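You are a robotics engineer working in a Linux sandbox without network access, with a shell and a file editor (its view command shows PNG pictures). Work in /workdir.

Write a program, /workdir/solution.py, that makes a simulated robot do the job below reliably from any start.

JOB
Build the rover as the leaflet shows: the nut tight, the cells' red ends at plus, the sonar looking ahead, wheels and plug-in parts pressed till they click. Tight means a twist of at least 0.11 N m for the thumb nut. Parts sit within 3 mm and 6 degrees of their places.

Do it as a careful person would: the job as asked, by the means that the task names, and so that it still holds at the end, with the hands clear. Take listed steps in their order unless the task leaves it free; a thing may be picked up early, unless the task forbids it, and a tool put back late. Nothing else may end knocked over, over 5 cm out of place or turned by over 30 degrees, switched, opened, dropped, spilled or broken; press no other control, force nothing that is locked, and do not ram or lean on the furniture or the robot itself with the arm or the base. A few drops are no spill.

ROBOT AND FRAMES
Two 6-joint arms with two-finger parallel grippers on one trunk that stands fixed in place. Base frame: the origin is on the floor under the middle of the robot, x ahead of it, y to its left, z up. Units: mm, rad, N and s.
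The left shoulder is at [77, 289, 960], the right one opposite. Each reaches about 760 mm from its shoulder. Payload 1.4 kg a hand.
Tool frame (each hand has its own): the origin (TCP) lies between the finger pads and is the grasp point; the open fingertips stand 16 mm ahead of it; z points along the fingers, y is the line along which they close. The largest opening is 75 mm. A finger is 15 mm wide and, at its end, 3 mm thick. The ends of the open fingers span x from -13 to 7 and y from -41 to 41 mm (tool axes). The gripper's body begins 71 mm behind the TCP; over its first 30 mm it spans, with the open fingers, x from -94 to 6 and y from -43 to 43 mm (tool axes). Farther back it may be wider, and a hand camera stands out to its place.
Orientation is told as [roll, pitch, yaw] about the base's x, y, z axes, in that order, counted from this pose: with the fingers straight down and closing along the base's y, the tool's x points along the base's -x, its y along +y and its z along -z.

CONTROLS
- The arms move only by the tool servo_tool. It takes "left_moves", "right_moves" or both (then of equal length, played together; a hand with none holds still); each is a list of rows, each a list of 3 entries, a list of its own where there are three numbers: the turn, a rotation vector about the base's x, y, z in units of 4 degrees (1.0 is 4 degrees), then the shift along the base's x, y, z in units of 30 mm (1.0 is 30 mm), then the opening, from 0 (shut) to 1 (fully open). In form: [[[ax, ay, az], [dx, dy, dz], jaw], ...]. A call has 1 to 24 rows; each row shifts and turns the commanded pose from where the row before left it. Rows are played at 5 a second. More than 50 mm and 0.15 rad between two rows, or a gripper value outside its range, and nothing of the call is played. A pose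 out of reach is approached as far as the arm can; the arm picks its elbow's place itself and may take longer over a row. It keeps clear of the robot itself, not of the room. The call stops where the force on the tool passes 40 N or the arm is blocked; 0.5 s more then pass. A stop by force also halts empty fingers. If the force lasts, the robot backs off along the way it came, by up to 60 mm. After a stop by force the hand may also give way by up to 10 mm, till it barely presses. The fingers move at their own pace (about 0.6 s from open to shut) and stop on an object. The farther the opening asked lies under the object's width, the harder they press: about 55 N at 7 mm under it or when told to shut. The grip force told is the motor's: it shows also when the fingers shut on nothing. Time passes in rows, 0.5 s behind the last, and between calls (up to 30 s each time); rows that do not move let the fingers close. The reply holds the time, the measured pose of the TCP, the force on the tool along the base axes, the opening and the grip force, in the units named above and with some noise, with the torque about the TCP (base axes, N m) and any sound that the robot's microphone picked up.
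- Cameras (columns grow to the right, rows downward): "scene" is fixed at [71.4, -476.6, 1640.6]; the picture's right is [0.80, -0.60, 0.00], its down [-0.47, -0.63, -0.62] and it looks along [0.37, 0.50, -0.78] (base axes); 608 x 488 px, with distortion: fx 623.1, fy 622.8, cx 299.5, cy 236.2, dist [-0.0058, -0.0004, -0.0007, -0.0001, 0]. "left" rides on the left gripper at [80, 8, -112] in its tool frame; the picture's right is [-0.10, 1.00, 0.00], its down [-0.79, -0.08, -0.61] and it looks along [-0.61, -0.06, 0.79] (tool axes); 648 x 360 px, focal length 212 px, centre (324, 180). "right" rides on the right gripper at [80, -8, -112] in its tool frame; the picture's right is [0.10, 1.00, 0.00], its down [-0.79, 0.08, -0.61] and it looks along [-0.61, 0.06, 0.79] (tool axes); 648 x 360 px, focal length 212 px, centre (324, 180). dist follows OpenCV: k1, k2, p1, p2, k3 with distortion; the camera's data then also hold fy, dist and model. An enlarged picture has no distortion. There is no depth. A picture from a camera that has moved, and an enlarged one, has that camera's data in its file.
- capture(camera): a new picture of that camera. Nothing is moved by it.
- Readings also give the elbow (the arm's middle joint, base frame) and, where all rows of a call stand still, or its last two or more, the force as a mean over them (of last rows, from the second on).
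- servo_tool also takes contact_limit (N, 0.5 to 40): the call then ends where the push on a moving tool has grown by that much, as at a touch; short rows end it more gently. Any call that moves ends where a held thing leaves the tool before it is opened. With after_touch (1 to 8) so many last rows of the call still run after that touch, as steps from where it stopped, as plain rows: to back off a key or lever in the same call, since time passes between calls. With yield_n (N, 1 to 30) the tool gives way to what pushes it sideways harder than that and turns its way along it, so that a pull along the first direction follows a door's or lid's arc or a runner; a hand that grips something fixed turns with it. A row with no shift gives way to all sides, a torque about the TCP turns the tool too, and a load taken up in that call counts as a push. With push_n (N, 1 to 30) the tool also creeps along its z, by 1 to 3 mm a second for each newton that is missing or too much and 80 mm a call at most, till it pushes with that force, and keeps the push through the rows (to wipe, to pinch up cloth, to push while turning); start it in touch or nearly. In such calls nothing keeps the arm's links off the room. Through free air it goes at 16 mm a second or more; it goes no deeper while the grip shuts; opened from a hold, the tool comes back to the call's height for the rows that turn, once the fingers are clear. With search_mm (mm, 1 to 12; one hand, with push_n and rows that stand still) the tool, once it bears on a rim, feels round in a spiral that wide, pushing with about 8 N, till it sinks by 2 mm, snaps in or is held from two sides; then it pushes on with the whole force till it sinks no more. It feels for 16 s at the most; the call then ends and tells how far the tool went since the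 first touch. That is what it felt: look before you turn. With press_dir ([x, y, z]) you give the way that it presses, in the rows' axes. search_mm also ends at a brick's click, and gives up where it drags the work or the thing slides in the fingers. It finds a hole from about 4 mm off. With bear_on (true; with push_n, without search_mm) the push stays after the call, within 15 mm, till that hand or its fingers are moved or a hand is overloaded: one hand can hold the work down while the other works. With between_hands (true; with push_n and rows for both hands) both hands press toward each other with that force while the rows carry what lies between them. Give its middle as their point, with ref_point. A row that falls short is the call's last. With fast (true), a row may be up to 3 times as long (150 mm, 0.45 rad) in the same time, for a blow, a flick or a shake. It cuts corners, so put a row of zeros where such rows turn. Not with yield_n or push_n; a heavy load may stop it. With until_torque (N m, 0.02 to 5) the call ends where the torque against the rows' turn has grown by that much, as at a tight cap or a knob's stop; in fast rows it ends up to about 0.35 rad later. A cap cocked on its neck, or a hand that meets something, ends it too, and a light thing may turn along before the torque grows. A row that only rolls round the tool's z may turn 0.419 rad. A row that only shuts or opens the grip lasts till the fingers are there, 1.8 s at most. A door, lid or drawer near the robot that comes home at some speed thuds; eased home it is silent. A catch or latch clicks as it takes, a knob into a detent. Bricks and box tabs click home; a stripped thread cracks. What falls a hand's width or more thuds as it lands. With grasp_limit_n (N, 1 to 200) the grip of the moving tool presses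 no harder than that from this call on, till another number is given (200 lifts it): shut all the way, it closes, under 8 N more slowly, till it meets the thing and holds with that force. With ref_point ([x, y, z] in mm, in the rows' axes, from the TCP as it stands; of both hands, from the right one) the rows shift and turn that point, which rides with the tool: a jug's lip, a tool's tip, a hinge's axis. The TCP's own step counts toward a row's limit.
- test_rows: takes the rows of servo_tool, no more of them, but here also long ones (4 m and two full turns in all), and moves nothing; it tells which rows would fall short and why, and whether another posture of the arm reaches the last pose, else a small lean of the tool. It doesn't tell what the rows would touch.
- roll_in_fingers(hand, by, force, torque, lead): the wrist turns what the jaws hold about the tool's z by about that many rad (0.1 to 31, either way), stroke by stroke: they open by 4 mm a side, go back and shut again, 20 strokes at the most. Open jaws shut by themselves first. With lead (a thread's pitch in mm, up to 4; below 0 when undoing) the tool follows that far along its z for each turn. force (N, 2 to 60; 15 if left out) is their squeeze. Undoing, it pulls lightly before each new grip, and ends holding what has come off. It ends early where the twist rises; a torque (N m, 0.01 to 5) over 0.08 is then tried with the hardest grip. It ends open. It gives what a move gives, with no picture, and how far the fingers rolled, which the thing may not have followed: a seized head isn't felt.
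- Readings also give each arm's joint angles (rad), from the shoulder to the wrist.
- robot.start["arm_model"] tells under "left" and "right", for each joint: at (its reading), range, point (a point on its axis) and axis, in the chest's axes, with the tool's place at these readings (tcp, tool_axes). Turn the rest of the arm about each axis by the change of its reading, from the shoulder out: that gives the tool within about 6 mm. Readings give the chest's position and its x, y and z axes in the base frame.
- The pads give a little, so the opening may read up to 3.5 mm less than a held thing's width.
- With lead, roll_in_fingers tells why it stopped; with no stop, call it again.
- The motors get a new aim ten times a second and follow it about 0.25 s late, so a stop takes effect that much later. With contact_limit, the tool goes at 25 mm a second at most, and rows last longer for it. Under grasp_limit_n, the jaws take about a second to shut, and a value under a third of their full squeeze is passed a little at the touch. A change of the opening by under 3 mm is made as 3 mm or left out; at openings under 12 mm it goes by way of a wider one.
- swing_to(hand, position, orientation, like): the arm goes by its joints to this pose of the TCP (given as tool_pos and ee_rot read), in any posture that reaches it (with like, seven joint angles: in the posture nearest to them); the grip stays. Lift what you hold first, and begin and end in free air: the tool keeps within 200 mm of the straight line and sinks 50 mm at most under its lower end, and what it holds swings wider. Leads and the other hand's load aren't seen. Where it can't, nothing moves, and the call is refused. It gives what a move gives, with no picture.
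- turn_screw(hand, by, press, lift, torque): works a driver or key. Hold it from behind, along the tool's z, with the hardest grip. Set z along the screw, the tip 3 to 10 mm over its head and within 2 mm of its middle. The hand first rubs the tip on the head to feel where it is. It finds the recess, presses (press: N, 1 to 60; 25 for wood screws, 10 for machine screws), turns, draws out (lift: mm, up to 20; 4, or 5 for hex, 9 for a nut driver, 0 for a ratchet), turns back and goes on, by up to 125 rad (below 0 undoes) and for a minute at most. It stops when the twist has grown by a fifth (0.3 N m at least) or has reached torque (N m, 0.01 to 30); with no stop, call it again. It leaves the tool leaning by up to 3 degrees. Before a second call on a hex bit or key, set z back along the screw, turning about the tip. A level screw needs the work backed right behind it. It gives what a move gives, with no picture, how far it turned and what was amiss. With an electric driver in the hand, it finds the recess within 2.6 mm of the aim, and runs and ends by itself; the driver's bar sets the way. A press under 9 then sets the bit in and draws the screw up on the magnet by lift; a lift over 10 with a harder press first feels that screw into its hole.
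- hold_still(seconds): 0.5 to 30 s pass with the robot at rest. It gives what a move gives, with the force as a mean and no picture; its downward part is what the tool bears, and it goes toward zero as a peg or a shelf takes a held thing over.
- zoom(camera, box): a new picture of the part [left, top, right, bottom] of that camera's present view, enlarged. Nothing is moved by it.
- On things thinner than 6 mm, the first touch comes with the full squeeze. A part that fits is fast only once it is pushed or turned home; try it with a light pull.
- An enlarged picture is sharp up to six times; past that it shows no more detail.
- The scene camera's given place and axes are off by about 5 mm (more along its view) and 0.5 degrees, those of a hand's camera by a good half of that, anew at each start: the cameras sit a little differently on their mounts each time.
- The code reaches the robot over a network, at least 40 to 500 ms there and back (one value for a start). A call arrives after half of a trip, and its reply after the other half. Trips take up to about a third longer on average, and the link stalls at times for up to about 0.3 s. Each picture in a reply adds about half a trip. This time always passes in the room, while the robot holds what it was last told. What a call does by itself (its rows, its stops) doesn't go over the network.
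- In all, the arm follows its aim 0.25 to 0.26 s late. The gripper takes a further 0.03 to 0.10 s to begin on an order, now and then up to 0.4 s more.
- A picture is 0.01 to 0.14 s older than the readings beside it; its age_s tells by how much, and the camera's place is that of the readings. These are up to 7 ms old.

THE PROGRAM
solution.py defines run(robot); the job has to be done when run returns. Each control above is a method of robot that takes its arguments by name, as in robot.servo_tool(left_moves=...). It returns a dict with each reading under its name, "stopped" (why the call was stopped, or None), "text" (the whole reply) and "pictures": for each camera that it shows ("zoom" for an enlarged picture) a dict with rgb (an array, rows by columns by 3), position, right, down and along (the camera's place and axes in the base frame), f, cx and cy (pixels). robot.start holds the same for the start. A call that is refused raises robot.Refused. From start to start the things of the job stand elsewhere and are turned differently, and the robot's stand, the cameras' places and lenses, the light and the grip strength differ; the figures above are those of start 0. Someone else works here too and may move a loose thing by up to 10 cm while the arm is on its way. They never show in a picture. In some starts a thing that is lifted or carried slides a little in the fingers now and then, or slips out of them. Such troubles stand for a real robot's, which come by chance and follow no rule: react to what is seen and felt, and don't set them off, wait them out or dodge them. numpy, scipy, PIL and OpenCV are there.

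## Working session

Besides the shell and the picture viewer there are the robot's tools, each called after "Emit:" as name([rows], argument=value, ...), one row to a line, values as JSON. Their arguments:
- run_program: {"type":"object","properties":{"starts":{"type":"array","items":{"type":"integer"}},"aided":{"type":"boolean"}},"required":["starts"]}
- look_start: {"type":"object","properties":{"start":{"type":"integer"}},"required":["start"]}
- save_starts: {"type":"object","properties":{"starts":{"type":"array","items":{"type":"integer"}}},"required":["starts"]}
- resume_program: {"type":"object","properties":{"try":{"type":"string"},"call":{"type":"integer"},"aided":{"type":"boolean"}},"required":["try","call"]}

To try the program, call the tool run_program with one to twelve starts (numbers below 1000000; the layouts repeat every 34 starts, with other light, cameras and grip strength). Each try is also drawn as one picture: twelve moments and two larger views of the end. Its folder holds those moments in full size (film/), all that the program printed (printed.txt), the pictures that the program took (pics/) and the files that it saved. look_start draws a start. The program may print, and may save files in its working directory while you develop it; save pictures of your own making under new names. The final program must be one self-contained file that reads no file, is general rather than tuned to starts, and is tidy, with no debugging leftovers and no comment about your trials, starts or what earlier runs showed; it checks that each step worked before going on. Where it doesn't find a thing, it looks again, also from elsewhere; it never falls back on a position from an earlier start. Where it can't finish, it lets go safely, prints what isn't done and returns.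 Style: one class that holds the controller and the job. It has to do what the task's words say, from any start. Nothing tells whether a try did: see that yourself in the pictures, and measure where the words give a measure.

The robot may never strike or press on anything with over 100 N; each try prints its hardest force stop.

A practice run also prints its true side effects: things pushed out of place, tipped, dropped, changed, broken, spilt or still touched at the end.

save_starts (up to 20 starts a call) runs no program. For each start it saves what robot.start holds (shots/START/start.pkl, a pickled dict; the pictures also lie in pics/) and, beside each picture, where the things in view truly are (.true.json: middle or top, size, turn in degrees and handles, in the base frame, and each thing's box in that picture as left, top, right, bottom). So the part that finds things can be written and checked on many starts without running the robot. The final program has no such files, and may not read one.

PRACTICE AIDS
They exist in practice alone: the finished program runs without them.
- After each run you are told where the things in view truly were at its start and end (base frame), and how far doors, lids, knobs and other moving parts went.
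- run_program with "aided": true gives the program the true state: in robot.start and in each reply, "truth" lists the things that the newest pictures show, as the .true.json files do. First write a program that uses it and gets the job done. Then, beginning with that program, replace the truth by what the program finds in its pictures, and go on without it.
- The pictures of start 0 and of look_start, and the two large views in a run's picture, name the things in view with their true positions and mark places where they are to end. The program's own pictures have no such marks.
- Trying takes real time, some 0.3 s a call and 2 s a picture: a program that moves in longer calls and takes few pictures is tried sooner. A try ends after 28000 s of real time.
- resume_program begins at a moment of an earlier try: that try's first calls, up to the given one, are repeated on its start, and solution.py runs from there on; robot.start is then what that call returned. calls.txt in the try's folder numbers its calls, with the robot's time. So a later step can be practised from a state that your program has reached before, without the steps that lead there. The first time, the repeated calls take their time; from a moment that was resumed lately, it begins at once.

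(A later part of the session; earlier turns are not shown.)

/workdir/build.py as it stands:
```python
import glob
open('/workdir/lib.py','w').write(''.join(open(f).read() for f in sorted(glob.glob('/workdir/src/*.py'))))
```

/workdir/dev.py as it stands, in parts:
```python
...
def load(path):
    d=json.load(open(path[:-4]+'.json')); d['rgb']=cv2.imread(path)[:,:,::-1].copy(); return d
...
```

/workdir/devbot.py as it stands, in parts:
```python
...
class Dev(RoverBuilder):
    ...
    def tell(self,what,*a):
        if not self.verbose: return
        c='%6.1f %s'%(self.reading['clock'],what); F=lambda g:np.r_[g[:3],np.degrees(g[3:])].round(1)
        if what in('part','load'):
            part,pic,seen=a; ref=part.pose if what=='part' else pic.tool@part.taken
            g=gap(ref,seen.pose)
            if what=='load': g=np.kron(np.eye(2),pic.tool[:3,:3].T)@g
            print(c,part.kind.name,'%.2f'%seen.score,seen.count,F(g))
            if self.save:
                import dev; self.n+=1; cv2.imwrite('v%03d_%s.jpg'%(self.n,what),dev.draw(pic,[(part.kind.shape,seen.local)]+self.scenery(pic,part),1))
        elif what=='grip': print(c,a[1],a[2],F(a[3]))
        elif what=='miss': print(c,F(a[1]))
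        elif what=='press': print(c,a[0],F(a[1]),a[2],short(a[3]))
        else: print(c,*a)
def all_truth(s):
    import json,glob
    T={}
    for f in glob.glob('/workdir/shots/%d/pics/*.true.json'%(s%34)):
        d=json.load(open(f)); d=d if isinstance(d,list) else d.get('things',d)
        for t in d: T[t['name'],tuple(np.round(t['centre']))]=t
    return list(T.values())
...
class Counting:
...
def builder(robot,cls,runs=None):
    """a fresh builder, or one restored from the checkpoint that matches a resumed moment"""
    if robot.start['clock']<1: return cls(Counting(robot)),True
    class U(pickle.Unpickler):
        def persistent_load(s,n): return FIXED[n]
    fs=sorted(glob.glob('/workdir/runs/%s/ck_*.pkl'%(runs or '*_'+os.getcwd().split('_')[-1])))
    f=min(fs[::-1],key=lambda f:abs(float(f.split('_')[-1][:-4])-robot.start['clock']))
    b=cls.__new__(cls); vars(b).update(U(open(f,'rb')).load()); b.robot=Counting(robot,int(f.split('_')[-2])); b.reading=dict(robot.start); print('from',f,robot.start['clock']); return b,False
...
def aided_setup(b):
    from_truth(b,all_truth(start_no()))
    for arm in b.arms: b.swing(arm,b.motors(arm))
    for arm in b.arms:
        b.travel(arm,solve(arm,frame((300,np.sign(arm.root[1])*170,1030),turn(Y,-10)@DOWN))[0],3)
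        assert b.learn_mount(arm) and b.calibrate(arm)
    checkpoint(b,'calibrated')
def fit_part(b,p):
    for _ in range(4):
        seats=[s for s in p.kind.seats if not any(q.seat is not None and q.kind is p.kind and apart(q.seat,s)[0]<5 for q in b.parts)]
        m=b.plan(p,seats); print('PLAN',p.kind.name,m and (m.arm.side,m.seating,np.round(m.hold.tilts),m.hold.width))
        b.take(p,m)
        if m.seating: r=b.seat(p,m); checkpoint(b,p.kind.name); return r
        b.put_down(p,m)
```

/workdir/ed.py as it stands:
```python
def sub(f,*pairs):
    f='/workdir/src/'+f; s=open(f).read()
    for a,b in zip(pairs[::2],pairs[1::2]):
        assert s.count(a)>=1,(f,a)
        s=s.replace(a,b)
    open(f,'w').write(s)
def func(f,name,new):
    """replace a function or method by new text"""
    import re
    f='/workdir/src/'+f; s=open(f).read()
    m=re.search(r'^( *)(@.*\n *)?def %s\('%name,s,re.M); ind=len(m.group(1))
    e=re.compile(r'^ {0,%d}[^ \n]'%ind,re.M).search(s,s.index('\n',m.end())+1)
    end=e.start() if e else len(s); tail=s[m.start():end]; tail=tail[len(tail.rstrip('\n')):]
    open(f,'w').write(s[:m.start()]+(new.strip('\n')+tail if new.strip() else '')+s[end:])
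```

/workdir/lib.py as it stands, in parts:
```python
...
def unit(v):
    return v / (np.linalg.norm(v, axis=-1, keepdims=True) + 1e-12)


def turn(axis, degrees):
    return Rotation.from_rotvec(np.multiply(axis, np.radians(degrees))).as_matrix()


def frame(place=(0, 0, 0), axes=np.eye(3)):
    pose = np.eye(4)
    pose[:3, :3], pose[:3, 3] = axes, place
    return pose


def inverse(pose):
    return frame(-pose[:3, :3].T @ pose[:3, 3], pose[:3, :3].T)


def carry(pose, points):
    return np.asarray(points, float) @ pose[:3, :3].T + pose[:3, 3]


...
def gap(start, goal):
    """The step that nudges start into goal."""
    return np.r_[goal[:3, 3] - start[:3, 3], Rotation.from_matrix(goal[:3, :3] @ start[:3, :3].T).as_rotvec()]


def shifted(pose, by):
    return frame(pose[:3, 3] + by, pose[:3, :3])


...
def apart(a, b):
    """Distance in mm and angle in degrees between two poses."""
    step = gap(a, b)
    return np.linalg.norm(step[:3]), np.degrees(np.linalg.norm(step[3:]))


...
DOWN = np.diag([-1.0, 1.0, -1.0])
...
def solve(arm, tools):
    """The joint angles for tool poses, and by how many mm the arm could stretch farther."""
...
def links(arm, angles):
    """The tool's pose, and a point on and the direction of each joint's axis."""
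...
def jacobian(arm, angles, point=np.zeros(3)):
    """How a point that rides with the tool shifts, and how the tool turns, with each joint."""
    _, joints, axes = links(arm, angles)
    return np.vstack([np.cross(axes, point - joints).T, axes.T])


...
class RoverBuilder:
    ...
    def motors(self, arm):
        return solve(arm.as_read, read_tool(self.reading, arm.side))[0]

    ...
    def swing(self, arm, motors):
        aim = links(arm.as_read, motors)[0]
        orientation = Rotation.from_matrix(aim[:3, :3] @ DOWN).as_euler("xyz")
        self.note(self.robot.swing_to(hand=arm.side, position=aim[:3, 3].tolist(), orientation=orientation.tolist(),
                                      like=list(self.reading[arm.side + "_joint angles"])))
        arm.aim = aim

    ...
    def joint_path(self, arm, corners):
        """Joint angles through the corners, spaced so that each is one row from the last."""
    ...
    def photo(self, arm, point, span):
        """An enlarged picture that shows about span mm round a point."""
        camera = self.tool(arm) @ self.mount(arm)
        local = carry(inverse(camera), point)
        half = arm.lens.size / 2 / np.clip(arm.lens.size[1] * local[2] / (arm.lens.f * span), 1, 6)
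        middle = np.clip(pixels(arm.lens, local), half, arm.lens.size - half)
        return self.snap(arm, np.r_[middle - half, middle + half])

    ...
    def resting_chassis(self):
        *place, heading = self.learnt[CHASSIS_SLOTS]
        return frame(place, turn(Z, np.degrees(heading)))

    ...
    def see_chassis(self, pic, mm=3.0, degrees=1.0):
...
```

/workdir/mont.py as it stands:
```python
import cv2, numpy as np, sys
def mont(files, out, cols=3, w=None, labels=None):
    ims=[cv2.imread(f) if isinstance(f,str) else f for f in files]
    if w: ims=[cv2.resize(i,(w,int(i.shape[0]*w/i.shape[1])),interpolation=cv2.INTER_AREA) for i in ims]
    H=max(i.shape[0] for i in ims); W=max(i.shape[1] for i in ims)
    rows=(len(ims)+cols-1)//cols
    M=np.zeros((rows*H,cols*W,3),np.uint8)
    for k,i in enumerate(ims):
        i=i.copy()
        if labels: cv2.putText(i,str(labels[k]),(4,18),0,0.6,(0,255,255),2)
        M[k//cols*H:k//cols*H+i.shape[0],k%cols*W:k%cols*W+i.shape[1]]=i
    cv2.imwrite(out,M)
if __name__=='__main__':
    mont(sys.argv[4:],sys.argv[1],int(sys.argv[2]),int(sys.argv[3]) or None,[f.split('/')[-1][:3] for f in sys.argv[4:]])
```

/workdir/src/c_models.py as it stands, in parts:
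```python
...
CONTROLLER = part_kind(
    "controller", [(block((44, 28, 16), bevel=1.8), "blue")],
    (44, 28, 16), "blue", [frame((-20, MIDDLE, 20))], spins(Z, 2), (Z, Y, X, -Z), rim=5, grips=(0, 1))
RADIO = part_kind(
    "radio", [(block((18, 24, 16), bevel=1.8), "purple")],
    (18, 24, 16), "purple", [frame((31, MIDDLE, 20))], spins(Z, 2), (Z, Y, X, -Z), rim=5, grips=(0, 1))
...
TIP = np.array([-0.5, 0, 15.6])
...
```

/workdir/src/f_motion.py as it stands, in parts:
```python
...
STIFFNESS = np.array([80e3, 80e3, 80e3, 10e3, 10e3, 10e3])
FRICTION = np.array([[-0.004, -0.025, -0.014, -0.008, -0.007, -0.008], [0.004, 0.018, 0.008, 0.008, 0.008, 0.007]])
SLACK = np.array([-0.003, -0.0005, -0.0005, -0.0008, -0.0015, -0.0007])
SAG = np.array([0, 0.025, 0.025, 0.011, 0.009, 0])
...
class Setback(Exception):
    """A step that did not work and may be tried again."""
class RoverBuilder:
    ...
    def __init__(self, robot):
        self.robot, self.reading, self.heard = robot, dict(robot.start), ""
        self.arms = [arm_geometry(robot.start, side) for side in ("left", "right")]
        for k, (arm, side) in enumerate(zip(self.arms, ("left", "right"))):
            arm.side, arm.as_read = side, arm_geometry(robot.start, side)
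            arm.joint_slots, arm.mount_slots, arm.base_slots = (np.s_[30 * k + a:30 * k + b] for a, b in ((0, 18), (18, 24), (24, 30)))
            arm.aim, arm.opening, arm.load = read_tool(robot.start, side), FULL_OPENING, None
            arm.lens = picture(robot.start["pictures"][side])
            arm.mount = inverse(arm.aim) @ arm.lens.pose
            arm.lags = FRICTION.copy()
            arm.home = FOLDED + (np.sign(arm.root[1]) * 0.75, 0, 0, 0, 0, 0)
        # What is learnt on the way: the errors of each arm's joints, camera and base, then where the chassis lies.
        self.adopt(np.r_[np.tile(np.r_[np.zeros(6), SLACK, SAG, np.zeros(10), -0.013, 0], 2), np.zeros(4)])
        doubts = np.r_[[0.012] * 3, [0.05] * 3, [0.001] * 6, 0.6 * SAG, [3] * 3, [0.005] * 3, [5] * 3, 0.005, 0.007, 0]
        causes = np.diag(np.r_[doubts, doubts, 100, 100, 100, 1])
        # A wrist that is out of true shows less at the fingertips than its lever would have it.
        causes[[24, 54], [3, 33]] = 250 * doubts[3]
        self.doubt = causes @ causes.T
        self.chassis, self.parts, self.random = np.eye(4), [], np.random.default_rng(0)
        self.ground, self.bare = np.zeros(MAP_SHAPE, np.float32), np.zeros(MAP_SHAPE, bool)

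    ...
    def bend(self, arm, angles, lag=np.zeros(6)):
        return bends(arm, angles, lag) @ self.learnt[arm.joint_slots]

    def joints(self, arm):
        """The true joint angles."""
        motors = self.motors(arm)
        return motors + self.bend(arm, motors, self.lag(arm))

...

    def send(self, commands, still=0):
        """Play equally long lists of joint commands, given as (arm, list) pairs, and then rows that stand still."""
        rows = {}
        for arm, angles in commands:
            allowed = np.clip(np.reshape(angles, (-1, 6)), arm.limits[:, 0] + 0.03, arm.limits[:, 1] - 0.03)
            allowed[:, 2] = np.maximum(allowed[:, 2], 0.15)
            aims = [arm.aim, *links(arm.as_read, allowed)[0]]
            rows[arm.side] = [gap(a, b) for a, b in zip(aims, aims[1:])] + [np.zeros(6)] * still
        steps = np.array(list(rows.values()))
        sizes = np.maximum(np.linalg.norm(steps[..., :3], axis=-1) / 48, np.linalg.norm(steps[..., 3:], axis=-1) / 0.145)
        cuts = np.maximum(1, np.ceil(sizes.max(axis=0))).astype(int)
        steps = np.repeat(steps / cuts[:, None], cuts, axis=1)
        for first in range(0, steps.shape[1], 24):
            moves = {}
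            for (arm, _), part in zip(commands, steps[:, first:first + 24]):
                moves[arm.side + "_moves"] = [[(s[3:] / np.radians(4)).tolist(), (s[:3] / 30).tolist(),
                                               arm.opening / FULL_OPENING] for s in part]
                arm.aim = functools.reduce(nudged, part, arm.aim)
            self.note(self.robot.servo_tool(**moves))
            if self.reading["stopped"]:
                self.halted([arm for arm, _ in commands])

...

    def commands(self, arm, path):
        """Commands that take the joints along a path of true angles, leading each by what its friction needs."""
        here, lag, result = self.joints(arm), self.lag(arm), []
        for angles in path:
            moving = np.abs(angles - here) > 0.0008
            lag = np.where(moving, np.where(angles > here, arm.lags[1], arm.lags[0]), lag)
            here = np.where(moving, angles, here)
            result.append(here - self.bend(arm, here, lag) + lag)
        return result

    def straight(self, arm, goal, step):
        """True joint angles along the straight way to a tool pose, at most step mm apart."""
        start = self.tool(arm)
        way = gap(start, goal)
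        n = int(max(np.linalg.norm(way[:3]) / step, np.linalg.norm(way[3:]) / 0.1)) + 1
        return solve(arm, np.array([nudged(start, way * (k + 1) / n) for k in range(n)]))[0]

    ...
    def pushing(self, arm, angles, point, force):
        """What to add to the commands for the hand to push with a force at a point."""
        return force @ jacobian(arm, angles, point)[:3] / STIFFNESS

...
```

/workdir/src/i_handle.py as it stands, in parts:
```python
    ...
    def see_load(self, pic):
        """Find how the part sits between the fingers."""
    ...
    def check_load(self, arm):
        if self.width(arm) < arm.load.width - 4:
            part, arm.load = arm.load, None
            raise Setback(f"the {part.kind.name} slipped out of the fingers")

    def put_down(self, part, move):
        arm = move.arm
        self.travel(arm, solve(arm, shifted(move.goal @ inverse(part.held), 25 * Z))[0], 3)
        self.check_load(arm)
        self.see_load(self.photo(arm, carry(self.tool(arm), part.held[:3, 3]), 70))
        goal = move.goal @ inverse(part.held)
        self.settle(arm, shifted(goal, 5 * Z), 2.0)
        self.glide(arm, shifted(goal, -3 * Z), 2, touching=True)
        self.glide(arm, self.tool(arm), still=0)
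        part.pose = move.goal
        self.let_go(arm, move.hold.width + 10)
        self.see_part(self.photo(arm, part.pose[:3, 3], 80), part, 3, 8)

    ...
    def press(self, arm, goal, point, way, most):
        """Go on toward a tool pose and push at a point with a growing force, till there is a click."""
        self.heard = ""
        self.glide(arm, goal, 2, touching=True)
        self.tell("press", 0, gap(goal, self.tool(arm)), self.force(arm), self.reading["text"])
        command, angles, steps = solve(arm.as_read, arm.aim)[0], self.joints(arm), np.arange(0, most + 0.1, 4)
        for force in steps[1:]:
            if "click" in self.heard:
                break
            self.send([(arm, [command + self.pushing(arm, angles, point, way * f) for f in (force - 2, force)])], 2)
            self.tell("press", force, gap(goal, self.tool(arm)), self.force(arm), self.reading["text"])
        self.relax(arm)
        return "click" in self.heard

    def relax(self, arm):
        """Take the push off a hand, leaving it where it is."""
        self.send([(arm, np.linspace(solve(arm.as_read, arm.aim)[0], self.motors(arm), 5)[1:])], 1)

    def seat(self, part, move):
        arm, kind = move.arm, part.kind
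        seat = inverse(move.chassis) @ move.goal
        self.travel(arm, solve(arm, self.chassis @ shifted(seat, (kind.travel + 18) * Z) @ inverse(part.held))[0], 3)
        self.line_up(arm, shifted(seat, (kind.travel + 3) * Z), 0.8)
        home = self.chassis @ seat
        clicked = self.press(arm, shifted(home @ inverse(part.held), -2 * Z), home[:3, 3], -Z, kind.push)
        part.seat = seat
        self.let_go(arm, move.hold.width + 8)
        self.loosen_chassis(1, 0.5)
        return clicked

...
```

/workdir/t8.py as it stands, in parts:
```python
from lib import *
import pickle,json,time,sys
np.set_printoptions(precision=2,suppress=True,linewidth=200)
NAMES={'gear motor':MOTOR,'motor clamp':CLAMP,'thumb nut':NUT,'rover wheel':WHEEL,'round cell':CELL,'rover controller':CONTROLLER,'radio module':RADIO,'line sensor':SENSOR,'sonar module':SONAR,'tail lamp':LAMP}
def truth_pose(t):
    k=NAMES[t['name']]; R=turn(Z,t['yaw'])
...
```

```bash
cd /workdir && cat > tmp/e.py <<'E'
import sys; sys.path.insert(0,'/workdir')
from ed import *
sub('f_motion.py','''FRICTION = np.array([[-0.004, -0.025, -0.014, -0.008, -0.007, -0.008], [0.004, 0.018, 0.008, 0.008, 0.008, 0.007]])
''','''FRICTION = np.array([[-0.004, -0.024, -0.010, -0.008, -0.009, -0.007], [0.004, 0.017, 0.006, 0.007, 0.009, 0.008]])
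JOINT_CHOICES = np.array(list(itertools.product((0, 1), repeat=6))[1:])
''','''            arm.lags = FRICTION.copy()
''','')
func('f_motion.py','commands','''
    def commands(self, arm, path):
        """Commands that take the joints along a path of true angles, leading each by what its friction needs.

        The first of them only takes up the friction, so that all joints set off together.
        """
        here, lag, result = self.joints(arm), self.lag(arm), []
        for angles in path:
            moving = np.abs(angles - here) > 0.0003
            lag = np.where(moving, np.where(angles > here, FRICTION[1], FRICTION[0]), lag)
            if not result:
                result.append(here - self.bend(arm, here, lag) + lag)
            here = np.where(moving, angles, here)
            result.append(here - self.bend(arm, here, lag) + lag)
        return result
''')
func('f_motion.py','follow','''
    def follow(self, arm, path, still=2):
        self.send([(arm, self.commands(arm, path))], still)
''')
func('f_motion.py','glide','''
    def glide(self, arm, goal, step=12, still=2):
        self.follow(arm, self.straight(arm, goal, step), still)

    def edge(self, arm, goal, point, weights, dither=0.0):
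        """Take a short step toward a tool pose, minding a point of the tool by the weights.

        The joints move in jerks, the more so after turning back, so only those are used that do more good than harm.
        """
        angles, lag = self.joints(arm), self.lag(arm)
        tool = links(arm, angles)[0]
        miss = gap(tool @ frame(point), goal @ frame(point))
        effects = JOINT_CHOICES[:, None] * jacobian(arm, angles, carry(tool, point)) * weights[:, None]
        normal = effects.transpose(0, 2, 1) @ effects + 80 * np.eye(6)
        steps = np.linalg.solve(normal, (miss * weights @ effects)[..., None])[..., 0]
        jerks = 0.0015 + 0.15 * np.abs(np.where(steps > 0, FRICTION[1], FRICTION[0]) - lag) * (2, 1, 1, 0.7, 0.5, 0.7)
        left = np.sum((miss * weights - np.einsum("nij,nj->ni", effects, steps)) ** 2, axis=1)
        step = steps[np.argmin(left + np.sum((effects * jerks[:, None]) ** 2, axis=(1, 2)) + 80 * np.sum(steps ** 2, axis=1))]
        step = step * np.maximum(1, dither / (np.abs(step) + 1e-9) * (np.abs(step) > 0.001))
        self.follow(arm, np.linspace(angles, angles + step, int(np.linalg.norm(miss[:3]) / 2.5) + 2)[1:])
''')
func('f_motion.py','settle','''
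    def settle(self, arm, goal, mm=0.7, step=12, point=TIP, way=-Z):
        """Come to a tool pose along a way, and correct what friction leaves at a point of the tool."""
        if apart(self.tool(arm), goal)[0] > 12:
            self.glide(arm, shifted(goal, -5 * way), step)
        weights, stuck = np.r_[1 - 0.55 * np.abs(way), 35, 35, 35], 0.0
        for _ in range(8):
            before = self.joints(arm)
            miss = gap(self.tool(arm) @ frame(point), goal @ frame(point))
            if np.linalg.norm(np.cross(miss[:3], way)) < mm and np.linalg.norm(miss * weights) < 1.6 * mm:
                return
            self.edge(arm, goal, point, weights, stuck)
            stuck = stuck + 0.003 if np.abs(self.joints(arm) - before).max() < 0.0015 else 0.0
''')
sub('i_handle.py',', 2, touching=True)\n        self.glide(arm, self.tool(arm), still=0)',', 2)\n        self.relax(arm)')
func('i_handle.py','line_up','''
    def sight_load(self, arm, seat):
        """By how much the load misses a pose in the chassis's frame."""
        self.check_load(arm)
        pic = self.photo(arm, carry(self.chassis, seat[:3, 3]), 110)
        self.see_load(pic)
        if not self.see_chassis(pic):
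            raise Setback("the chassis is not where it was")
        miss = gap(seat, inverse(self.chassis) @ self.tool(arm) @ arm.load.held)
        self.tell("miss", arm.load, miss)
        return miss

    def line_up(self, arm, seat, way, mm):
        """Hold the load at a pose in the chassis's frame, by sight."""
        for _ in range(4):
            miss, held = self.sight_load(arm, seat), arm.load.held
            if np.linalg.norm(np.cross(miss[:3], way)) < mm and abs(miss[:3] @ way) < 1.5 and np.linalg.norm(miss[3:]) < 0.035:
                return
            self.settle(arm, self.chassis @ seat @ inverse(held), 0.75 * mm, 8, held[:3, 3], self.chassis[:3, :3] @ way)

    def enter(self, arm, seat, way):
        """Bring the load into the mouth of its seat. Where it lands beside that, draw back and aim anew."""
        part, aside = arm.load, np.zeros(3)
        mouth = shifted(seat, -part.kind.travel * way)
        for _ in range(8):
            self.line_up(arm, shifted(mouth, aside - 2.5 * way), way, 0.7)
            heading = self.chassis[:3, :3] @ way
            self.edge(arm, self.chassis @ shifted(mouth, aside + 4.5 * way) @ inverse(part.held), part.held[:3, 3],
                      np.r_[1 - 0.7 * np.abs(heading), 25, 25, 25])
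            miss = self.sight_load(arm, mouth)[:3]
            self.tell("force", self.force(arm), self.reading["text"].count("lick"))
            off = miss - way * (miss @ way)
            if miss @ way > 1.2:
                return
            aside = 0.5 * aside - 0.4 * off + np.cross(way, self.random.normal(0, 0.5, 3))
            self.glide(arm, shifted(self.tool(arm), -7 * heading), 3)
        raise Setback(f"the {part.kind.name} does not go in")
''')
func('i_handle.py','press','''
    def press(self, arm, point, way, most):
        """Push at a point with a growing force, till there is a click."""
        self.heard = ""
        command, angles = solve(arm.as_read, arm.aim)[0], self.joints(arm)
        for force in np.arange(4, most + 0.1, 4):
            self.send([(arm, [command + self.pushing(arm, angles, point, way * f) for f in (force - 2, force)])], 2)
            self.tell("press", force, self.sight_load(arm, arm.load.goal), self.force(arm), self.heard.split("clock")[-1])
            if "click" in self.heard:
                break
        self.relax(arm)
        return "click" in self.heard
''')
sub('i_handle.py','''        self.line_up(arm, shifted(seat, (kind.travel + 3) * Z), 0.8)
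        home = self.chassis @ seat
        clicked = self.press(arm, shifted(home @ inverse(part.held), -2 * Z), home[:3, 3], -Z, kind.push)
''','''        self.enter(arm, seat, -Z)
        home, part.goal = self.chassis @ seat, seat
        self.edge(arm, shifted(home @ inverse(part.held), -Z), part.held[:3, 3], np.r_[1, 1, 0.5, 45, 45, 45])
        clicked = self.press(arm, home[:3, 3], -Z, kind.push)
''')
sub('c_models.py','push=32','push=24')
E
python3 tmp/e.py && python3 build.py && python3 - <<'E'
s=open('/workdir/devbot.py').read()
s=s.replace("r'\\s*(clock|left_|right_|chest)'","r'\\s*(clock|left_|right_|chest|left joints|right joints|:)'").replace("F(a[1]),a[2],short","a[2],short")
open('/workdir/devbot.py','w').write(s)
E
cat > solution.py <<'E'
import sys; sys.path.insert(0,'/workdir')
from devbot import *
@guarded
def run(robot):
    b,fresh=builder(robot,Dev)
    if fresh: aided_setup(b)
    for kind in (CONTROLLER,RADIO):
        for p in b.parts:
            if p.kind is kind: print(fit_part(b,p))
E
```

```text
(no output)
```

Emit:
resume_program(try="017_start26", call=32)

```text
start 26: the program ran to its end; ended at 351 s after 194 calls; force stops 0; side effects: none; picture: runs/020_start26/film.png
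truly, at the start (base frame, mm): rover chassis middle [458.0, -83.0, 766.0], turned 109.0 degrees; gear motor middle [311.0, 108.0, 750.0], turned -126.0 degrees; gear motor middle [323.0, -219.0, 750.0], turned -95.0 degrees; motor clamp middle [474.0, 382.0, 746.0], turned -2.0 degrees; rover wheel middle [472.0, 180.0, 768.0], turned -168.0 degrees; round cell middle [440.0, 132.0, 755.0], turned -78.0 degrees; line sensor middle [276.0, -63.0, 747.0], turned 108.0 degrees; rover wheel middle [489.0, 102.0, 768.0], turned -168.0 degrees; round cell middle [401.0, 123.0, 755.0], turned -78.0 degrees; line sensor middle [407.0, -288.0, 747.0], turned 57.0 degrees; thumb nut middle [569.0, 45.0, 747.0], turned -1.0 degrees; rover controller middle [288.0, -288.0, 748.0], turned -89.0 degrees; radio module middle [314.0, -347.0, 748.0], turned 126.0 degrees; sonar module middle [547.0, -428.0, 750.0], turned 53.0 degrees; tail lamp middle [284.0, -127.0, 748.0], turned -123.0 degrees; small propeller middle [305.0, 545.0, 746.0], turned -86.0 degrees
truly, at the end (base frame, mm): rover chassis middle [456.0, -85.0, 766.0], turned 108.0 degrees; gear motor middle [311.0, 108.0, 750.0], turned -126.0 degrees; gear motor middle [323.0, -219.0, 750.0], turned -95.0 degrees; motor clamp middle [474.0, 382.0, 746.0], turned -2.0 degrees; rover wheel middle [472.0, 180.0, 768.0], turned -168.0 degrees; round cell middle [440.0, 132.0, 755.0], turned -78.0 degrees; line sensor middle [276.0, -63.0, 747.0], turned 108.0 degrees; rover wheel middle [489.0, 102.0, 768.0], turned -168.0 degrees; round cell middle [401.0, 123.0, 755.0], turned -78.0 degrees; line sensor middle [407.0, -288.0, 747.0], turned 57.0 degrees; thumb nut middle [569.0, 45.0, 747.0], turned -1.0 degrees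; rover controller middle [525.0, -83.0, 761.0], turned 108.0 degrees; radio module middle [509.0, -35.0, 761.0], turned 108.0 degrees; sonar module middle [547.0, -428.0, 750.0], turned 53.0 degrees; tail lamp middle [284.0, -127.0, 748.0], turned -123.0 degrees; leaflet middle [702.0, -55.0, 873.0], turned -90.0 degrees
 -0.1  0.9 -0.1]
 196.1 miss [ 0.8  0.4  1.9 -1.   0.3  0.4]
 196.1 press 16.0 [ 0.12  0.07 11.97] 
 198.2 load controller 0.68 557 [ 0.1  0.2 -0.3  0.1  0.9 -0.1]
 198.2 miss [ 0.8  0.5  1.5 -0.8  0.3  0.3]
 198.2 press 20.0 [ 2.4   0.68 16.78] 
 200.4 load controller 0.63 554 [ 0.2  0.1 -0.4  0.   1.  -0.2]
 200.4 miss [ 0.8  0.5  1.5 -1.   0.2  0.4]
 200.4 press 24.0 [ 0.33  0.26 19.02] 
CK 132 controller
False
PLAN radio ('right', True, array([0., 0.]), np.float64(24.0))
 209.8 part radio 0.90 406 [-0.6  0.2  2.2 -0.1 -0.1  0.6]
 229.9 part radio 0.72 406 [0.  0.8 0.6 0.1 0.2 0.2]
 236.9 grip 24.0 23.0 [ 0.7  0.  -0.3  0.   1.  -0. ]
 242.9 load radio 0.60 406 [ 0.6  0.2 -0.9  0.4 -0.1  0.1]
 242.9 miss [4.7 4.1 8.5 1.  0.4 0.5]
 258.7 load radio 0.68 406 [ 0.5  0.1 -0.4  0.5  0.8  0.1]
 258.7 miss [-0.3 -0.2 -1.5  1.  -0.3  0.3]
 272.0 load radio 0.61 406 [ 0.7  0.1 -1.   0.3  0.2  0.1]
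 272.0 miss [-0.1  1.6  1.5  1.5  0.1  0.3]
 282.5 load radio 0.64 406 [ 0.5  0.1 -0.6  0.6  0.4  0.1]
 282.5 miss [-0.3 -1.1 -0.1  1.3 -0.2  0.2]
 297.5 load radio 0.57 406 [ 0.6  0.1 -0.7  0.4  0.6 -0.1]
 297.5 miss [ 0.4 -0.4  0.1  1.5 -0.8  0.5]
 297.5 force [-1.34 -0.4   0.81] 0
 300.0 load radio 0.54 406 [ 0.6  0.1 -0.8  0.4  0.2 -0. ]
 300.0 miss [-0.1 -0.2  4.5  1.6 -0.4  0.4]
 314.2 load radio 0.67 406 [ 0.5  0.1 -0.5  0.4  0.6  0. ]
 314.2 miss [-0.3 -0.9  0.2  1.2 -0.8  0.6]
 327.6 load radio 0.66 406 [ 0.4  0.1 -0.4  0.2  0.5  0.1]
 327.6 miss [-0.1 -0.3 -0.1  1.  -1.   0.2]
 330.1 load radio 0.63 374 [ 0.5  0.2 -0.5  0.3  0.6 -0.2]
 330.1 miss [ 0.1  0.3 -3.   0.8 -1.   0.3]
 330.1 force [ 3.15  1.17 -0.2 ] 0
 334.0 load radio 0.54 406 [ 0.2  0.2 -0.2  0.1 -0.  -0.1]
 334.0 miss [ 0.1  0.1  1.1  0.2 -0.6 -0.1]
 334.0 press 4.0 [3.62 1.14 3.6 ] 
 336.1 load radio 0.62 362 [ 0.5  0.2 -0.5  0.3  0.7 -0.1]
 336.1 miss [ 0.4  0.2  1.3  0.3 -1.3 -0.2]
 336.1 press 8.0 [1.29 0.66 5.26] 
 338.3 load radio 0.60 376 [ 0.6  0.1 -0.6  0.2  0.7 -0. ]
 338.3 miss [ 0.4  0.3  1.4  0.  -1.3 -0.2]
 338.3 press 12.0 [ 2.62  1.29 10.22] 
 340.4 load radio 0.61 357 [ 0.6  0.1 -0.6  0.3  0.7 -0.1]
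 340.4 miss [ 0.4  0.3  1.3  0.1 -1.3 -0.3]
 340.4 press 16.0 [ 0.57  0.25 12.97] 
 342.4 load radio 0.58 359 [ 0.6  0.1 -0.6  0.4  0.7 -0. ]
 342.4 miss [ 0.4  0.3  1.2  0.3 -1.4 -0.5]
 342.4 press 20.0 [-2.01 -1.01 15.23] 
 344.6 load radio 0.59 384 [ 0.4  0.2 -0.5  0.1  0.5 -0. ]
 344.6 miss [ 0.2  0.3  1.   0.  -1.1 -0.5]
 344.6 press 24.0 [-0.13 -0.19 18.7 ] 
CK 226 radio
False
```

```bash
cd /workdir && head -42 runs/020_start26/printed.txt | grep -v load; ls runs/020_start26/pics | tail -3; python3 mont.py tmp/m.png 2 648 $(ls runs/020_start26/pics/*.png | tail -1) runs/020_start26/film/11*.png
```

```text
from /workdir/runs/017_start26/ck_32_52.1.pkl 52.3
PLAN controller ('right', True, array([0., 0.]), np.float64(28.0))
  55.7 part controller 0.94 613 [ 0.3  0.7  4.1 -0.4 -0.2  0.5]
  76.3 part controller 0.89 613 [ 0.4  0.6  0.3 -0.1 -0.1  0.2]
  82.2 grip 28.0 26.9 [ 0.4  0.  -2.3  0.  -0.4 -0. ]
  90.8 miss [-0.5  3.6 16.  -0.2 -0.1  0.1]
 107.7 miss [-0.  -1.5  0.2  0.4  0.4 -0.2]
 120.4 miss [-0.2 -0.9 -0.6  0.6  0.8 -0.6]
 124.1 miss [ 0.1  0.  -0.3  0.8  0.5  0.2]
 126.6 miss [ 0.3 -2.2  1.   0.1  0.6  0.9]
 126.6 force [-2.28 -0.93  0.3 ] 0
 129.1 miss [-0.4 -2.7  3.3  0.5  0.7  0.8]
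 143.1 miss [-0.6  0.3  1.7  1.   0.8 -0.4]
 156.6 miss [ 0.7 -1.4  1.  -0.2  0.4  0.2]
 170.1 miss [-0.3 -0.8  5.4  0.4  0.8 -0.1]
 185.8 miss [ 0.7  0.4 -3.  -0.5  0.4  0.1]
 185.8 force [ 4.12  1.43 -0.35] 0
 189.7 miss [ 1.   0.   2.2 -0.9  0.2  0.3]
 189.7 press 4.0 [3.26 1.41 4.27] 
 191.8 miss [ 0.8  0.1  1.9 -1.1  0.4  0.3]
 191.8 press 8.0 [1.22 0.44 7.05] 
 194.0 miss [ 0.9  0.2  2.1 -1.   0.2  0.4]
 194.0 press 12.0 [0.81 0.59 8.62] 
 196.1 miss [ 0.8  0.4  1.9 -1.   0.3  0.4]
 196.1 press 16.0 [ 0.12  0.07 11.97] 
 198.2 miss [ 0.8  0.5  1.5 -0.8  0.3  0.3]
 198.2 press 20.0 [ 2.4   0.68 16.78] 
260_zoom.png
262_zoom.json
262_zoom.png
```

View /workdir/tmp/m.png

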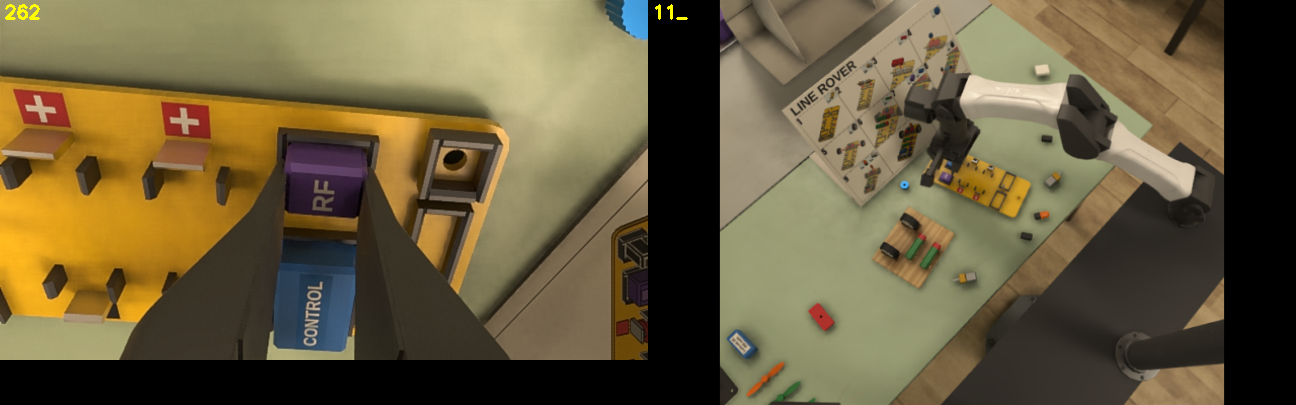

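```bash
cd /workdir && cat > solution.py <<'E'
import sys; sys.path.insert(0,'/workdir')
from devbot import *
class D(Dev):
    def follow(self,arm,path,still=2):
        q0=self.joints(arm); m0=self.motors(arm); l0=self.lag(arm); super().follow(arm,path,still); q1=self.joints(arm)
        self.LOG.append(dict(n=len(path),side=arm.side,q0=q0,want=path[-1],q1=q1,m0=m0,m1=self.motors(arm),l0=l0,l1=self.lag(arm),tip=gap(self.goal@frame(TIP),self.tool(arm)@frame(TIP)),raw=self.reading[arm.side+'_joint angles'],k=self.k))
@guarded
def run(robot):
    b=D(Counting(robot)); b.learnt[60:]=900,0,740,0; b.chassis=b.resting_chassis(); rng=np.random.default_rng(0); b.LOG=[]
    for arm in b.arms: b.swing(arm,b.motors(arm))
    for k in range(14):
        arm=b.arms[k%2]; r=rng.uniform(320,470); b.k=k
        b.goal=T=frame((60+r*.97,np.sign(arm.root[1])*(300-.24*r),830),turn(Z,rng.uniform(-100,100))@DOWN)
        b.follow(arm,b.joint_path(arm,[b.joints(arm),solve(arm,shifted(T,25*Z))[0]]))
        b.settle(arm,T,0.55,8)
    pickle.dump(b.LOG,open('log.pkl','wb'))
E
cat > tmp/a.py <<'E'
import sys; sys.path.insert(0,'/workdir')
from devbot import *
L=pickle.load(open(sorted(glob.glob('runs/*/log.pkl'))[-1],'rb'))
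f=lambda v:' '.join('%3d'%round(x*1e3) for x in v)
for e in L[:int(sys.argv[1])]:
    if e['n']>4: print('--',e['k'],e['q1'].round(2),e['tip'][:3].round(1)); continue
    print(e['n'],'want',f(e['want']-e['q0']),'| got',f(e['q1']-e['q0']),'| lag',f(e['l1']),'|',e['tip'][:3].round(1),f(e['tip'][3:]))
print([sum(e['k']==k for e in L) for k in range(14)])
E
```

```text
(no output)
```

Emit:
run_program(starts=[26])

```text
start 26: the program ran to its end; ended at 211 s after 105 calls; force stops 0; side effects: none; picture: runs/021_start26/film.png
truly, at the start (base frame, mm): rover chassis middle [458.0, -83.0, 766.0], turned 109.0 degrees; gear motor middle [311.0, 108.0, 750.0], turned -126.0 degrees; gear motor middle [323.0, -219.0, 750.0], turned -95.0 degrees; motor clamp middle [474.0, 382.0, 746.0], turned -2.0 degrees; rover wheel middle [472.0, 180.0, 768.0], turned -168.0 degrees; round cell middle [440.0, 132.0, 755.0], turned -78.0 degrees; line sensor middle [276.0, -63.0, 747.0], turned 108.0 degrees; rover wheel middle [489.0, 102.0, 768.0], turned -168.0 degrees; round cell middle [401.0, 123.0, 755.0], turned -78.0 degrees; line sensor middle [407.0, -288.0, 747.0], turned 57.0 degrees; thumb nut middle [569.0, 45.0, 747.0], turned -1.0 degrees; rover controller middle [288.0, -288.0, 748.0], turned -89.0 degrees; radio module middle [314.0, -347.0, 748.0], turned 126.0 degrees; sonar module middle [547.0, -428.0, 750.0], turned 53.0 degrees; tail lamp middle [284.0, -127.0, 748.0], turned -123.0 degrees; small propeller middle [305.0, 545.0, 746.0], turned -86.0 degrees
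truly, at the end (base frame, mm): rover chassis middle [458.0, -83.0, 766.0], turned 109.0 degrees; gear motor middle [311.0, 108.0, 750.0], turned -126.0 degrees; gear motor middle [323.0, -219.0, 750.0], turned -95.0 degrees; motor clamp middle [474.0, 382.0, 746.0], turned -2.0 degrees; rover wheel middle [472.0, 180.0, 768.0], turned -168.0 degrees; round cell middle [440.0, 132.0, 755.0], turned -78.0 degrees; line sensor middle [276.0, -63.0, 747.0], turned 108.0 degrees; rover wheel middle [489.0, 102.0, 768.0], turned -168.0 degrees; round cell middle [401.0, 123.0, 755.0], turned -78.0 degrees; line sensor middle [407.0, -288.0, 747.0], turned 57.0 degrees; thumb nut middle [569.0, 45.0, 747.0], turned -1.0 degrees; rover controller middle [288.0, -288.0, 748.0], turned -89.0 degrees; radio module middle [314.0, -347.0, 748.0], turned 126.0 degrees; sonar module middle [547.0, -428.0, 750.0], turned 53.0 degrees; tail lamp middle [284.0, -127.0, 748.0], turned -123.0 degrees; wheel rest middle [446.0, 133.0, 747.0], turned -78.0 degrees
```

```bash
cd /workdir && python3 tmp/a.py 50
```

```text
-- 0 [-0.3   0.79  1.    1.37 -0.01  0.51] [-1.9 -2.4 27.4]
3 want   5  30  40 -68   4   2 | got   9  25  33 -67  -1   4 | lag   1  21  12 -10  14   6 | [2.3 0.3 7.9]  -8  -7   2
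4 want   0  19   0  -2  -5   0 | got  -2  13  12  -6  -2  -1 | lag   2  23   1  -4 -12   7 | [-2.1  0.3  0. ]  -4  12   1
1 want   0   0   0  -8   0   5 | got   0   0   3  -8  -3   2 | lag   2  23  -1  -8  -9  10 | [-1.1 -0.4 -1. ]  -8   8  -1
1 want   0   0   0  -4   4   0 | got  -1   4  -1  -3   2   0 | lag   3  19   0  -8  11  11 | [-0.4 -0.4 -2.3]  -6   7  -1
1 want   0   0   0   0   3   0 | got   1   0   1   0   0   0 | lag   2  19  -1  -8  12  10 | [-0.4 -0.1 -2.5]  -6   7  -1
1 want   0   0   0   0   0   5 | got   0   1  -1   0   0   0 | lag   2  19  -1  -8  12  13 | [-0.3 -0.1 -2.5]  -6   7   0
2 want   0   0   0   0   0   6 | got  -1   1  -3   3   1   0 | lag   3  17   2 -10  11  14 | [-0.3 -0.2 -2.5]  -5   8  -1
2 want   0   0   0   0   2   0 | got   0   1   0   0   0   0 | lag   2  17   2 -10  11  14 | [-0.2 -0.2 -2.7]  -5   8  -1
2 want   0   0   0   0   3   0 | got   0   0   0   0   0   0 | lag   2  17   2 -10  12  14 | [-0.2 -0.1 -2.7]  -5   8  -1
-- 1 [0.11 0.29 1.79 1.08 0.   1.79] [ 0.1 -0.2 24.7]
3 want   2  38  39 -77  -1   8 | got   2  40  36 -76  -3   9 | lag   4  15  10  -9  -7   7 | [ 0.9 -0.1  5.2]  -2  -1   0
3 want   0  17   0  -6   0   0 | got   2  16   3 -12   0   1 | lag   2  17   7  -2  -7   6 | [ 0.2  0.3 -0.4]  -3   7   0
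-- 2 [-0.14  0.74  1.09  1.33 -0.   -1.58] [ 1.   0.  25.3]
3 want   0  16  55 -74   0  -8 | got   0  11  58 -74   0  -4 | lag   4  22   4  -8   9 -12 | [-0.1  0.3  6.7]   0  -3  -4
3 want   0  16   0  -9   0  -3 | got   1  10   1 -11   0   1 | lag   3  23   2  -5   9 -11 | [1.  0.5 2.2]   0  -3  -4
1 want   0   6   0   0  -4   0 | got  -1   2  -2   1   0   0 | lag   4  21   4  -6 -13 -10 | [0.8 0.2 1.7]   0  -1  -4
1 want   0   5   0   0  -2   0 | got   0  -1   2  -3   0   0 | lag   3  23   2  -3 -11 -10 | [1.1 0.4 1.5]   0  -3  -4
1 want   0   5   0   0  -3   0 | got   0   1  -2   2   0  -2 | lag   3  21   3  -5 -12  -9 | [1.  0.5 1.3]   0  -1  -2
1 want   0   4   0   0  -4   0 | got   0   0   0   0   0   0 | lag   3  21   3  -5 -13  -8 | [1.  0.4 1.2]   0  -1  -2
1 want   0   4   0   0  -3   4 | got   0   0   1  -1   0   1 | lag   3  21   2  -4 -12  11 | [0.8 0.4 1.1]   0  -1  -3
1 want   0   6   0   0  -6   6 | got   1   3   2  -2  -2   3 | lag   3  20   1  -3 -13  11 | [ 0.1  0.4 -0.3]  -1   2  -4
-- 3 [ 0.29  0.78  1.03  1.34  0.   -0.5 ] [ 1.1 -0.9 24.3]
3 want   3  23  39 -57   0  -2 | got   2  20  33 -53   1  -4 | lag   5  20  13 -12   8  -5 | [ 1.8 -0.   7.9]   3  -6   0
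4 want   0  19   0  -4   3   0 | got   0  12  15 -12   2   0 | lag   5  24  -1   0  10  -6 | [-1.7 -0.5 -0.4]   0   9   0
1 want   0   0   0  -7   0   0 | got   0   2  -3 -12   1   0 | lag   5  22   1  -3   8  -5 | [ 1.8  0.7 -1.2]   5  -3   0
1 want   0   0   0   8   0  -2 | got   1  -1   4   1   0  -3 | lag   4  23  -3  13   8  -6 | [ 0.2  0.6 -1.8]   4   2   5
1 want   0   0   0   0  -5   8 | got   0   0   2   2  -5   8 | lag   4  23  -4  11  -9   8 | [-0.9 -0.3 -1.8]  -1   4  -4
1 want   0   0  -7   6   0   0 | got   1   2  -1   1  -2   1 | lag   4  21 -16  12  -7   7 | [-0.9 -0.3 -2.1]  -4   5  -4
1 want   0   0  -9   7   0   0 | got  -1   0   1   0   2  -1 | lag   4  21 -19  14  -9   8 | [-1.2 -0.4 -2.2]  -2   6  -4
2 want   0   0  -9   7   0   0 | got  -1   0   0   0   0   0 | lag   5  21 -19  14  -9   8 | [-1.1 -0.7 -2.2]  -2   6  -4
2 want   0   0  -9   7   0   3 | got   0   1  -1   1   1   3 | lag   5  20 -18  13 -10   8 | [-1.2 -0.4 -2.2]  -1   7  -7
2 want   6 -204 230 -30   4 -75 | got  13 -208 227 -35   2 -64 | lag   0 -20   9  -2  11 -18 | [ 3.1  1.9 27.4]  -3 -13  -4
3 want  -7  34  41 -62   2 -11 | got  -5  26  40 -60  -1  -6 | lag  -5  25   7 -10  11 -12 | [0.9 0.1 8.2]  -3  -7  -4
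4 want   0  22   0  -8   0   0 | got   0  15   5 -14  -1   0 | lag  -6  23   2  -3  12 -12 | [0.4 0.2 1.3]  -3   0  -4
-- 5 [ 0.14  0.69  1.18  1.28 -0.    1.88] [ 0.9 -1.5 24.3]
3 want   3  23  42 -64   2   4 | got   3  21  32 -54   0   8 | lag   4  19  15 -18  12   5 | [ 1.1 -0.2  8.1]  -2  -2  -3
4 want   0  19   0  -8   0  -7 | got  -1  16  11 -10   2  -8 | lag   4  20   4  -5   9  -6 | [-2.7 -0.6 -1.1]  -3  15   4
2 want   0   0   0 -11   0   0 | got   1   1   1  -8   1   1 | lag   3  19   3 -11   8  -7 | [-1.4  0.4 -1.8]   0  10   5
1 want   0   0   0  -4   0   8 | got   1   3   1  -8  -1  14 | lag   3  16   2  -4   9   2 | [ 0.3  0.7 -3.5]  -1   6  -8
2 want   0   0 -15  20  -4  -9 | got  -3   0  -9  13   1 -10 | lag   5  16 -16  14 -14  -6 | [-0.2 -0.2 -1.4]   0  10  -1
-- 6 [-0.34  0.82  0.95  1.39 -0.    1.29] [ 0.1 -0.6 26.9]
3 want   1  20  53 -73   0   5 | got   0  21  40 -68   0   3 | lag   5  16  19 -13  -9  10 | [ 2.3 -1.4  7.6]  -2  -6   1
4 want   0  18   0   0   3   0 | got   1  12  16 -12   0   3 | lag   4  23   3  -1  12   7 | [-1.   0.2 -1.4]   3   9  -1
1 want   0   0   0  -4   0   0 | got   0   6  -2   1   1   3 | lag   4  17   5 -12  12   5 | [-1.3  0.3 -3.5]   5  13  -4
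2 want   0   0 -14  12   0   0 | got   2  -1 -19  20   0  -1 | lag   3  18  -5   0  12   6 | [-0.1  0.6  1.5]   5  13  -1
1 want   0   0   0   0  -4   4 | got   0   0   0   0  -1   2 | lag   3  18  -5   0 -11  10 | [-0.1  0.2  1.4]   4  13  -4
-- 7 [ 0.14  0.74  1.1   1.32 -0.    1.28] [ 0.5 -1.9 24.4]
3 want   2  26  36 -59   5  -2 | got   4  22  28 -50   4  -3 | lag   3  21  14 -17  10  -6 | [0.6 0.4 8.3]   0  -2   2
4 want   0  20   0  -8   0   0 | got   0  13   7  -3   0   1 | lag   3  24   7 -13   9  -7 | [-2.6 -0.1  1.6]  -3  14   1
[10, 3, 9, 10, 3, 6, 6, 8, 8, 10, 7, 10, 4, 8]
```

```bash
cd /workdir
cat > tmp/e.py <<'E'
import sys; sys.path.insert(0,'/workdir')
from ed import *
sub('f_motion.py','''[[-0.004, -0.024, -0.010, -0.008, -0.009, -0.007], [0.004, 0.017, 0.006, 0.007, 0.009, 0.008]])
''','''[[-0.004, -0.025, -0.011, -0.008, -0.010, -0.007], [0.004, 0.020, 0.008, 0.008, 0.010, 0.008]])
JERKS = np.array([0.003, 0.003, 0.006, 0.002, 0.0013, 0.002])
''','''        The first of them only takes up the friction, so that all joints set off together.
        """
        here, lag, result = self.joints(arm), self.lag(arm), []''','''        The first of them only takes up the friction, so that the joints set off together and the idle ones stay put.
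        """
        here, lag, result = self.joints(arm), np.clip(self.lag(arm), *0.6 * FRICTION), []''')
func('f_motion.py','edge','''
    def edge(self, arm, goal, point, weights, boost):
        """Take a short step toward a tool pose, minding a point of the tool by the weights; tell which joints stuck.

        The joints move in jerks, so only those are used that do more good than harm, the wrist's with a run-up.
        """
        angles = self.joints(arm)
        tool = links(arm, angles)[0]
        miss = gap(tool @ frame(point), goal @ frame(point))
        effects = JOINT_CHOICES[:, None] * (weights @ jacobian(arm, angles, carry(tool, point)))
        normal = effects.transpose(0, 2, 1) @ effects + 80 * np.eye(6)
        steps = np.linalg.solve(normal, (weights @ miss @ effects)[..., None])[..., 0]
        left = np.sum((weights @ miss - np.einsum("nij,nj->ni", effects, steps)) ** 2, axis=1)
        step = steps[np.argmin(left + np.sum((effects * JERKS) ** 2, axis=(1, 2)) + 80 * np.sum(steps ** 2, axis=1))]
        step[np.abs(step) < 0.0005] = 0
        back = np.sign(step) * 0.005 * (np.abs(step) < 0.009) * (0, 0, 0, 1, 1, 1)
        path = np.linspace(angles - back, angles + step + np.sign(step) * boost, int(np.linalg.norm(miss[:3]) / 3) + 3)
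        self.follow(arm, path[0 if back.any() else 1:])
        return (step != 0) & ((self.joints(arm) - angles) * step < 0.25 * step ** 2) & (back == 0)
''')
func('f_motion.py','settle','''
    def settle(self, arm, goal, mm=0.7, point=TIP, way=-Z, along=1.5):
        """Come to a tool pose along a way, till a point of the tool is within mm beside it and along it."""
        if apart(self.tool(arm), goal)[0] > 12:
            self.glide(arm, shifted(goal, -4 * way), 10)
        weights, boost = 40 * np.eye(6), np.zeros(6)
        weights[:3, :3] = np.eye(3) - (1 - min(0.7, mm / along)) * np.outer(way, way)
        for _ in range(8):
            miss = gap(self.tool(arm) @ frame(point), goal @ frame(point))
            if np.linalg.norm(np.cross(miss[:3], way)) < mm and abs(miss[:3] @ way) < along and np.linalg.norm(miss[3:]) < 0.025:
                return
            boost = (boost + 0.003) * self.edge(arm, goal, point, weights, boost)

    def dipping(self, arm, point):
        """The way that a point goes when the shoulder alone lowers it, which is the steadiest move of the arm."""
        return unit(jacobian(arm, self.joints(arm), point)[:3, 1])

    def dip(self, arm, mm):
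        angles = self.joints(arm)
        step = mm / np.linalg.norm(jacobian(arm, angles, self.tool(arm)[:3, 3])[:3, 1])
        self.follow(arm, angles + np.linspace(0, step, 4)[1:, None] * np.eye(6)[1])
''')
E
python3 tmp/e.py && python3 build.py && python3 - <<'E'
s=open('/workdir/solution.py').read()
s=s.replace("b.settle(arm,T,0.55,8)","""way=b.dipping(arm,T[:3,3]); n=len(b.LOG); b.settle(arm,T,0.55,way=way,along=2); n=len(b.LOG)-n
        m=b.LOG[-1]['tip'][:3]; b.dip(arm,6); m2=b.LOG[-1]['tip'][:3]; print(k,n,'%.1f %.1f -> %.1f %.1f'%(np.linalg.norm(np.cross(m,way)),m@way,np.linalg.norm(np.cross(m2,way)),m2@way))""")
open('/workdir/solution.py','w').write(s)
E
```

```text
(no output)
```

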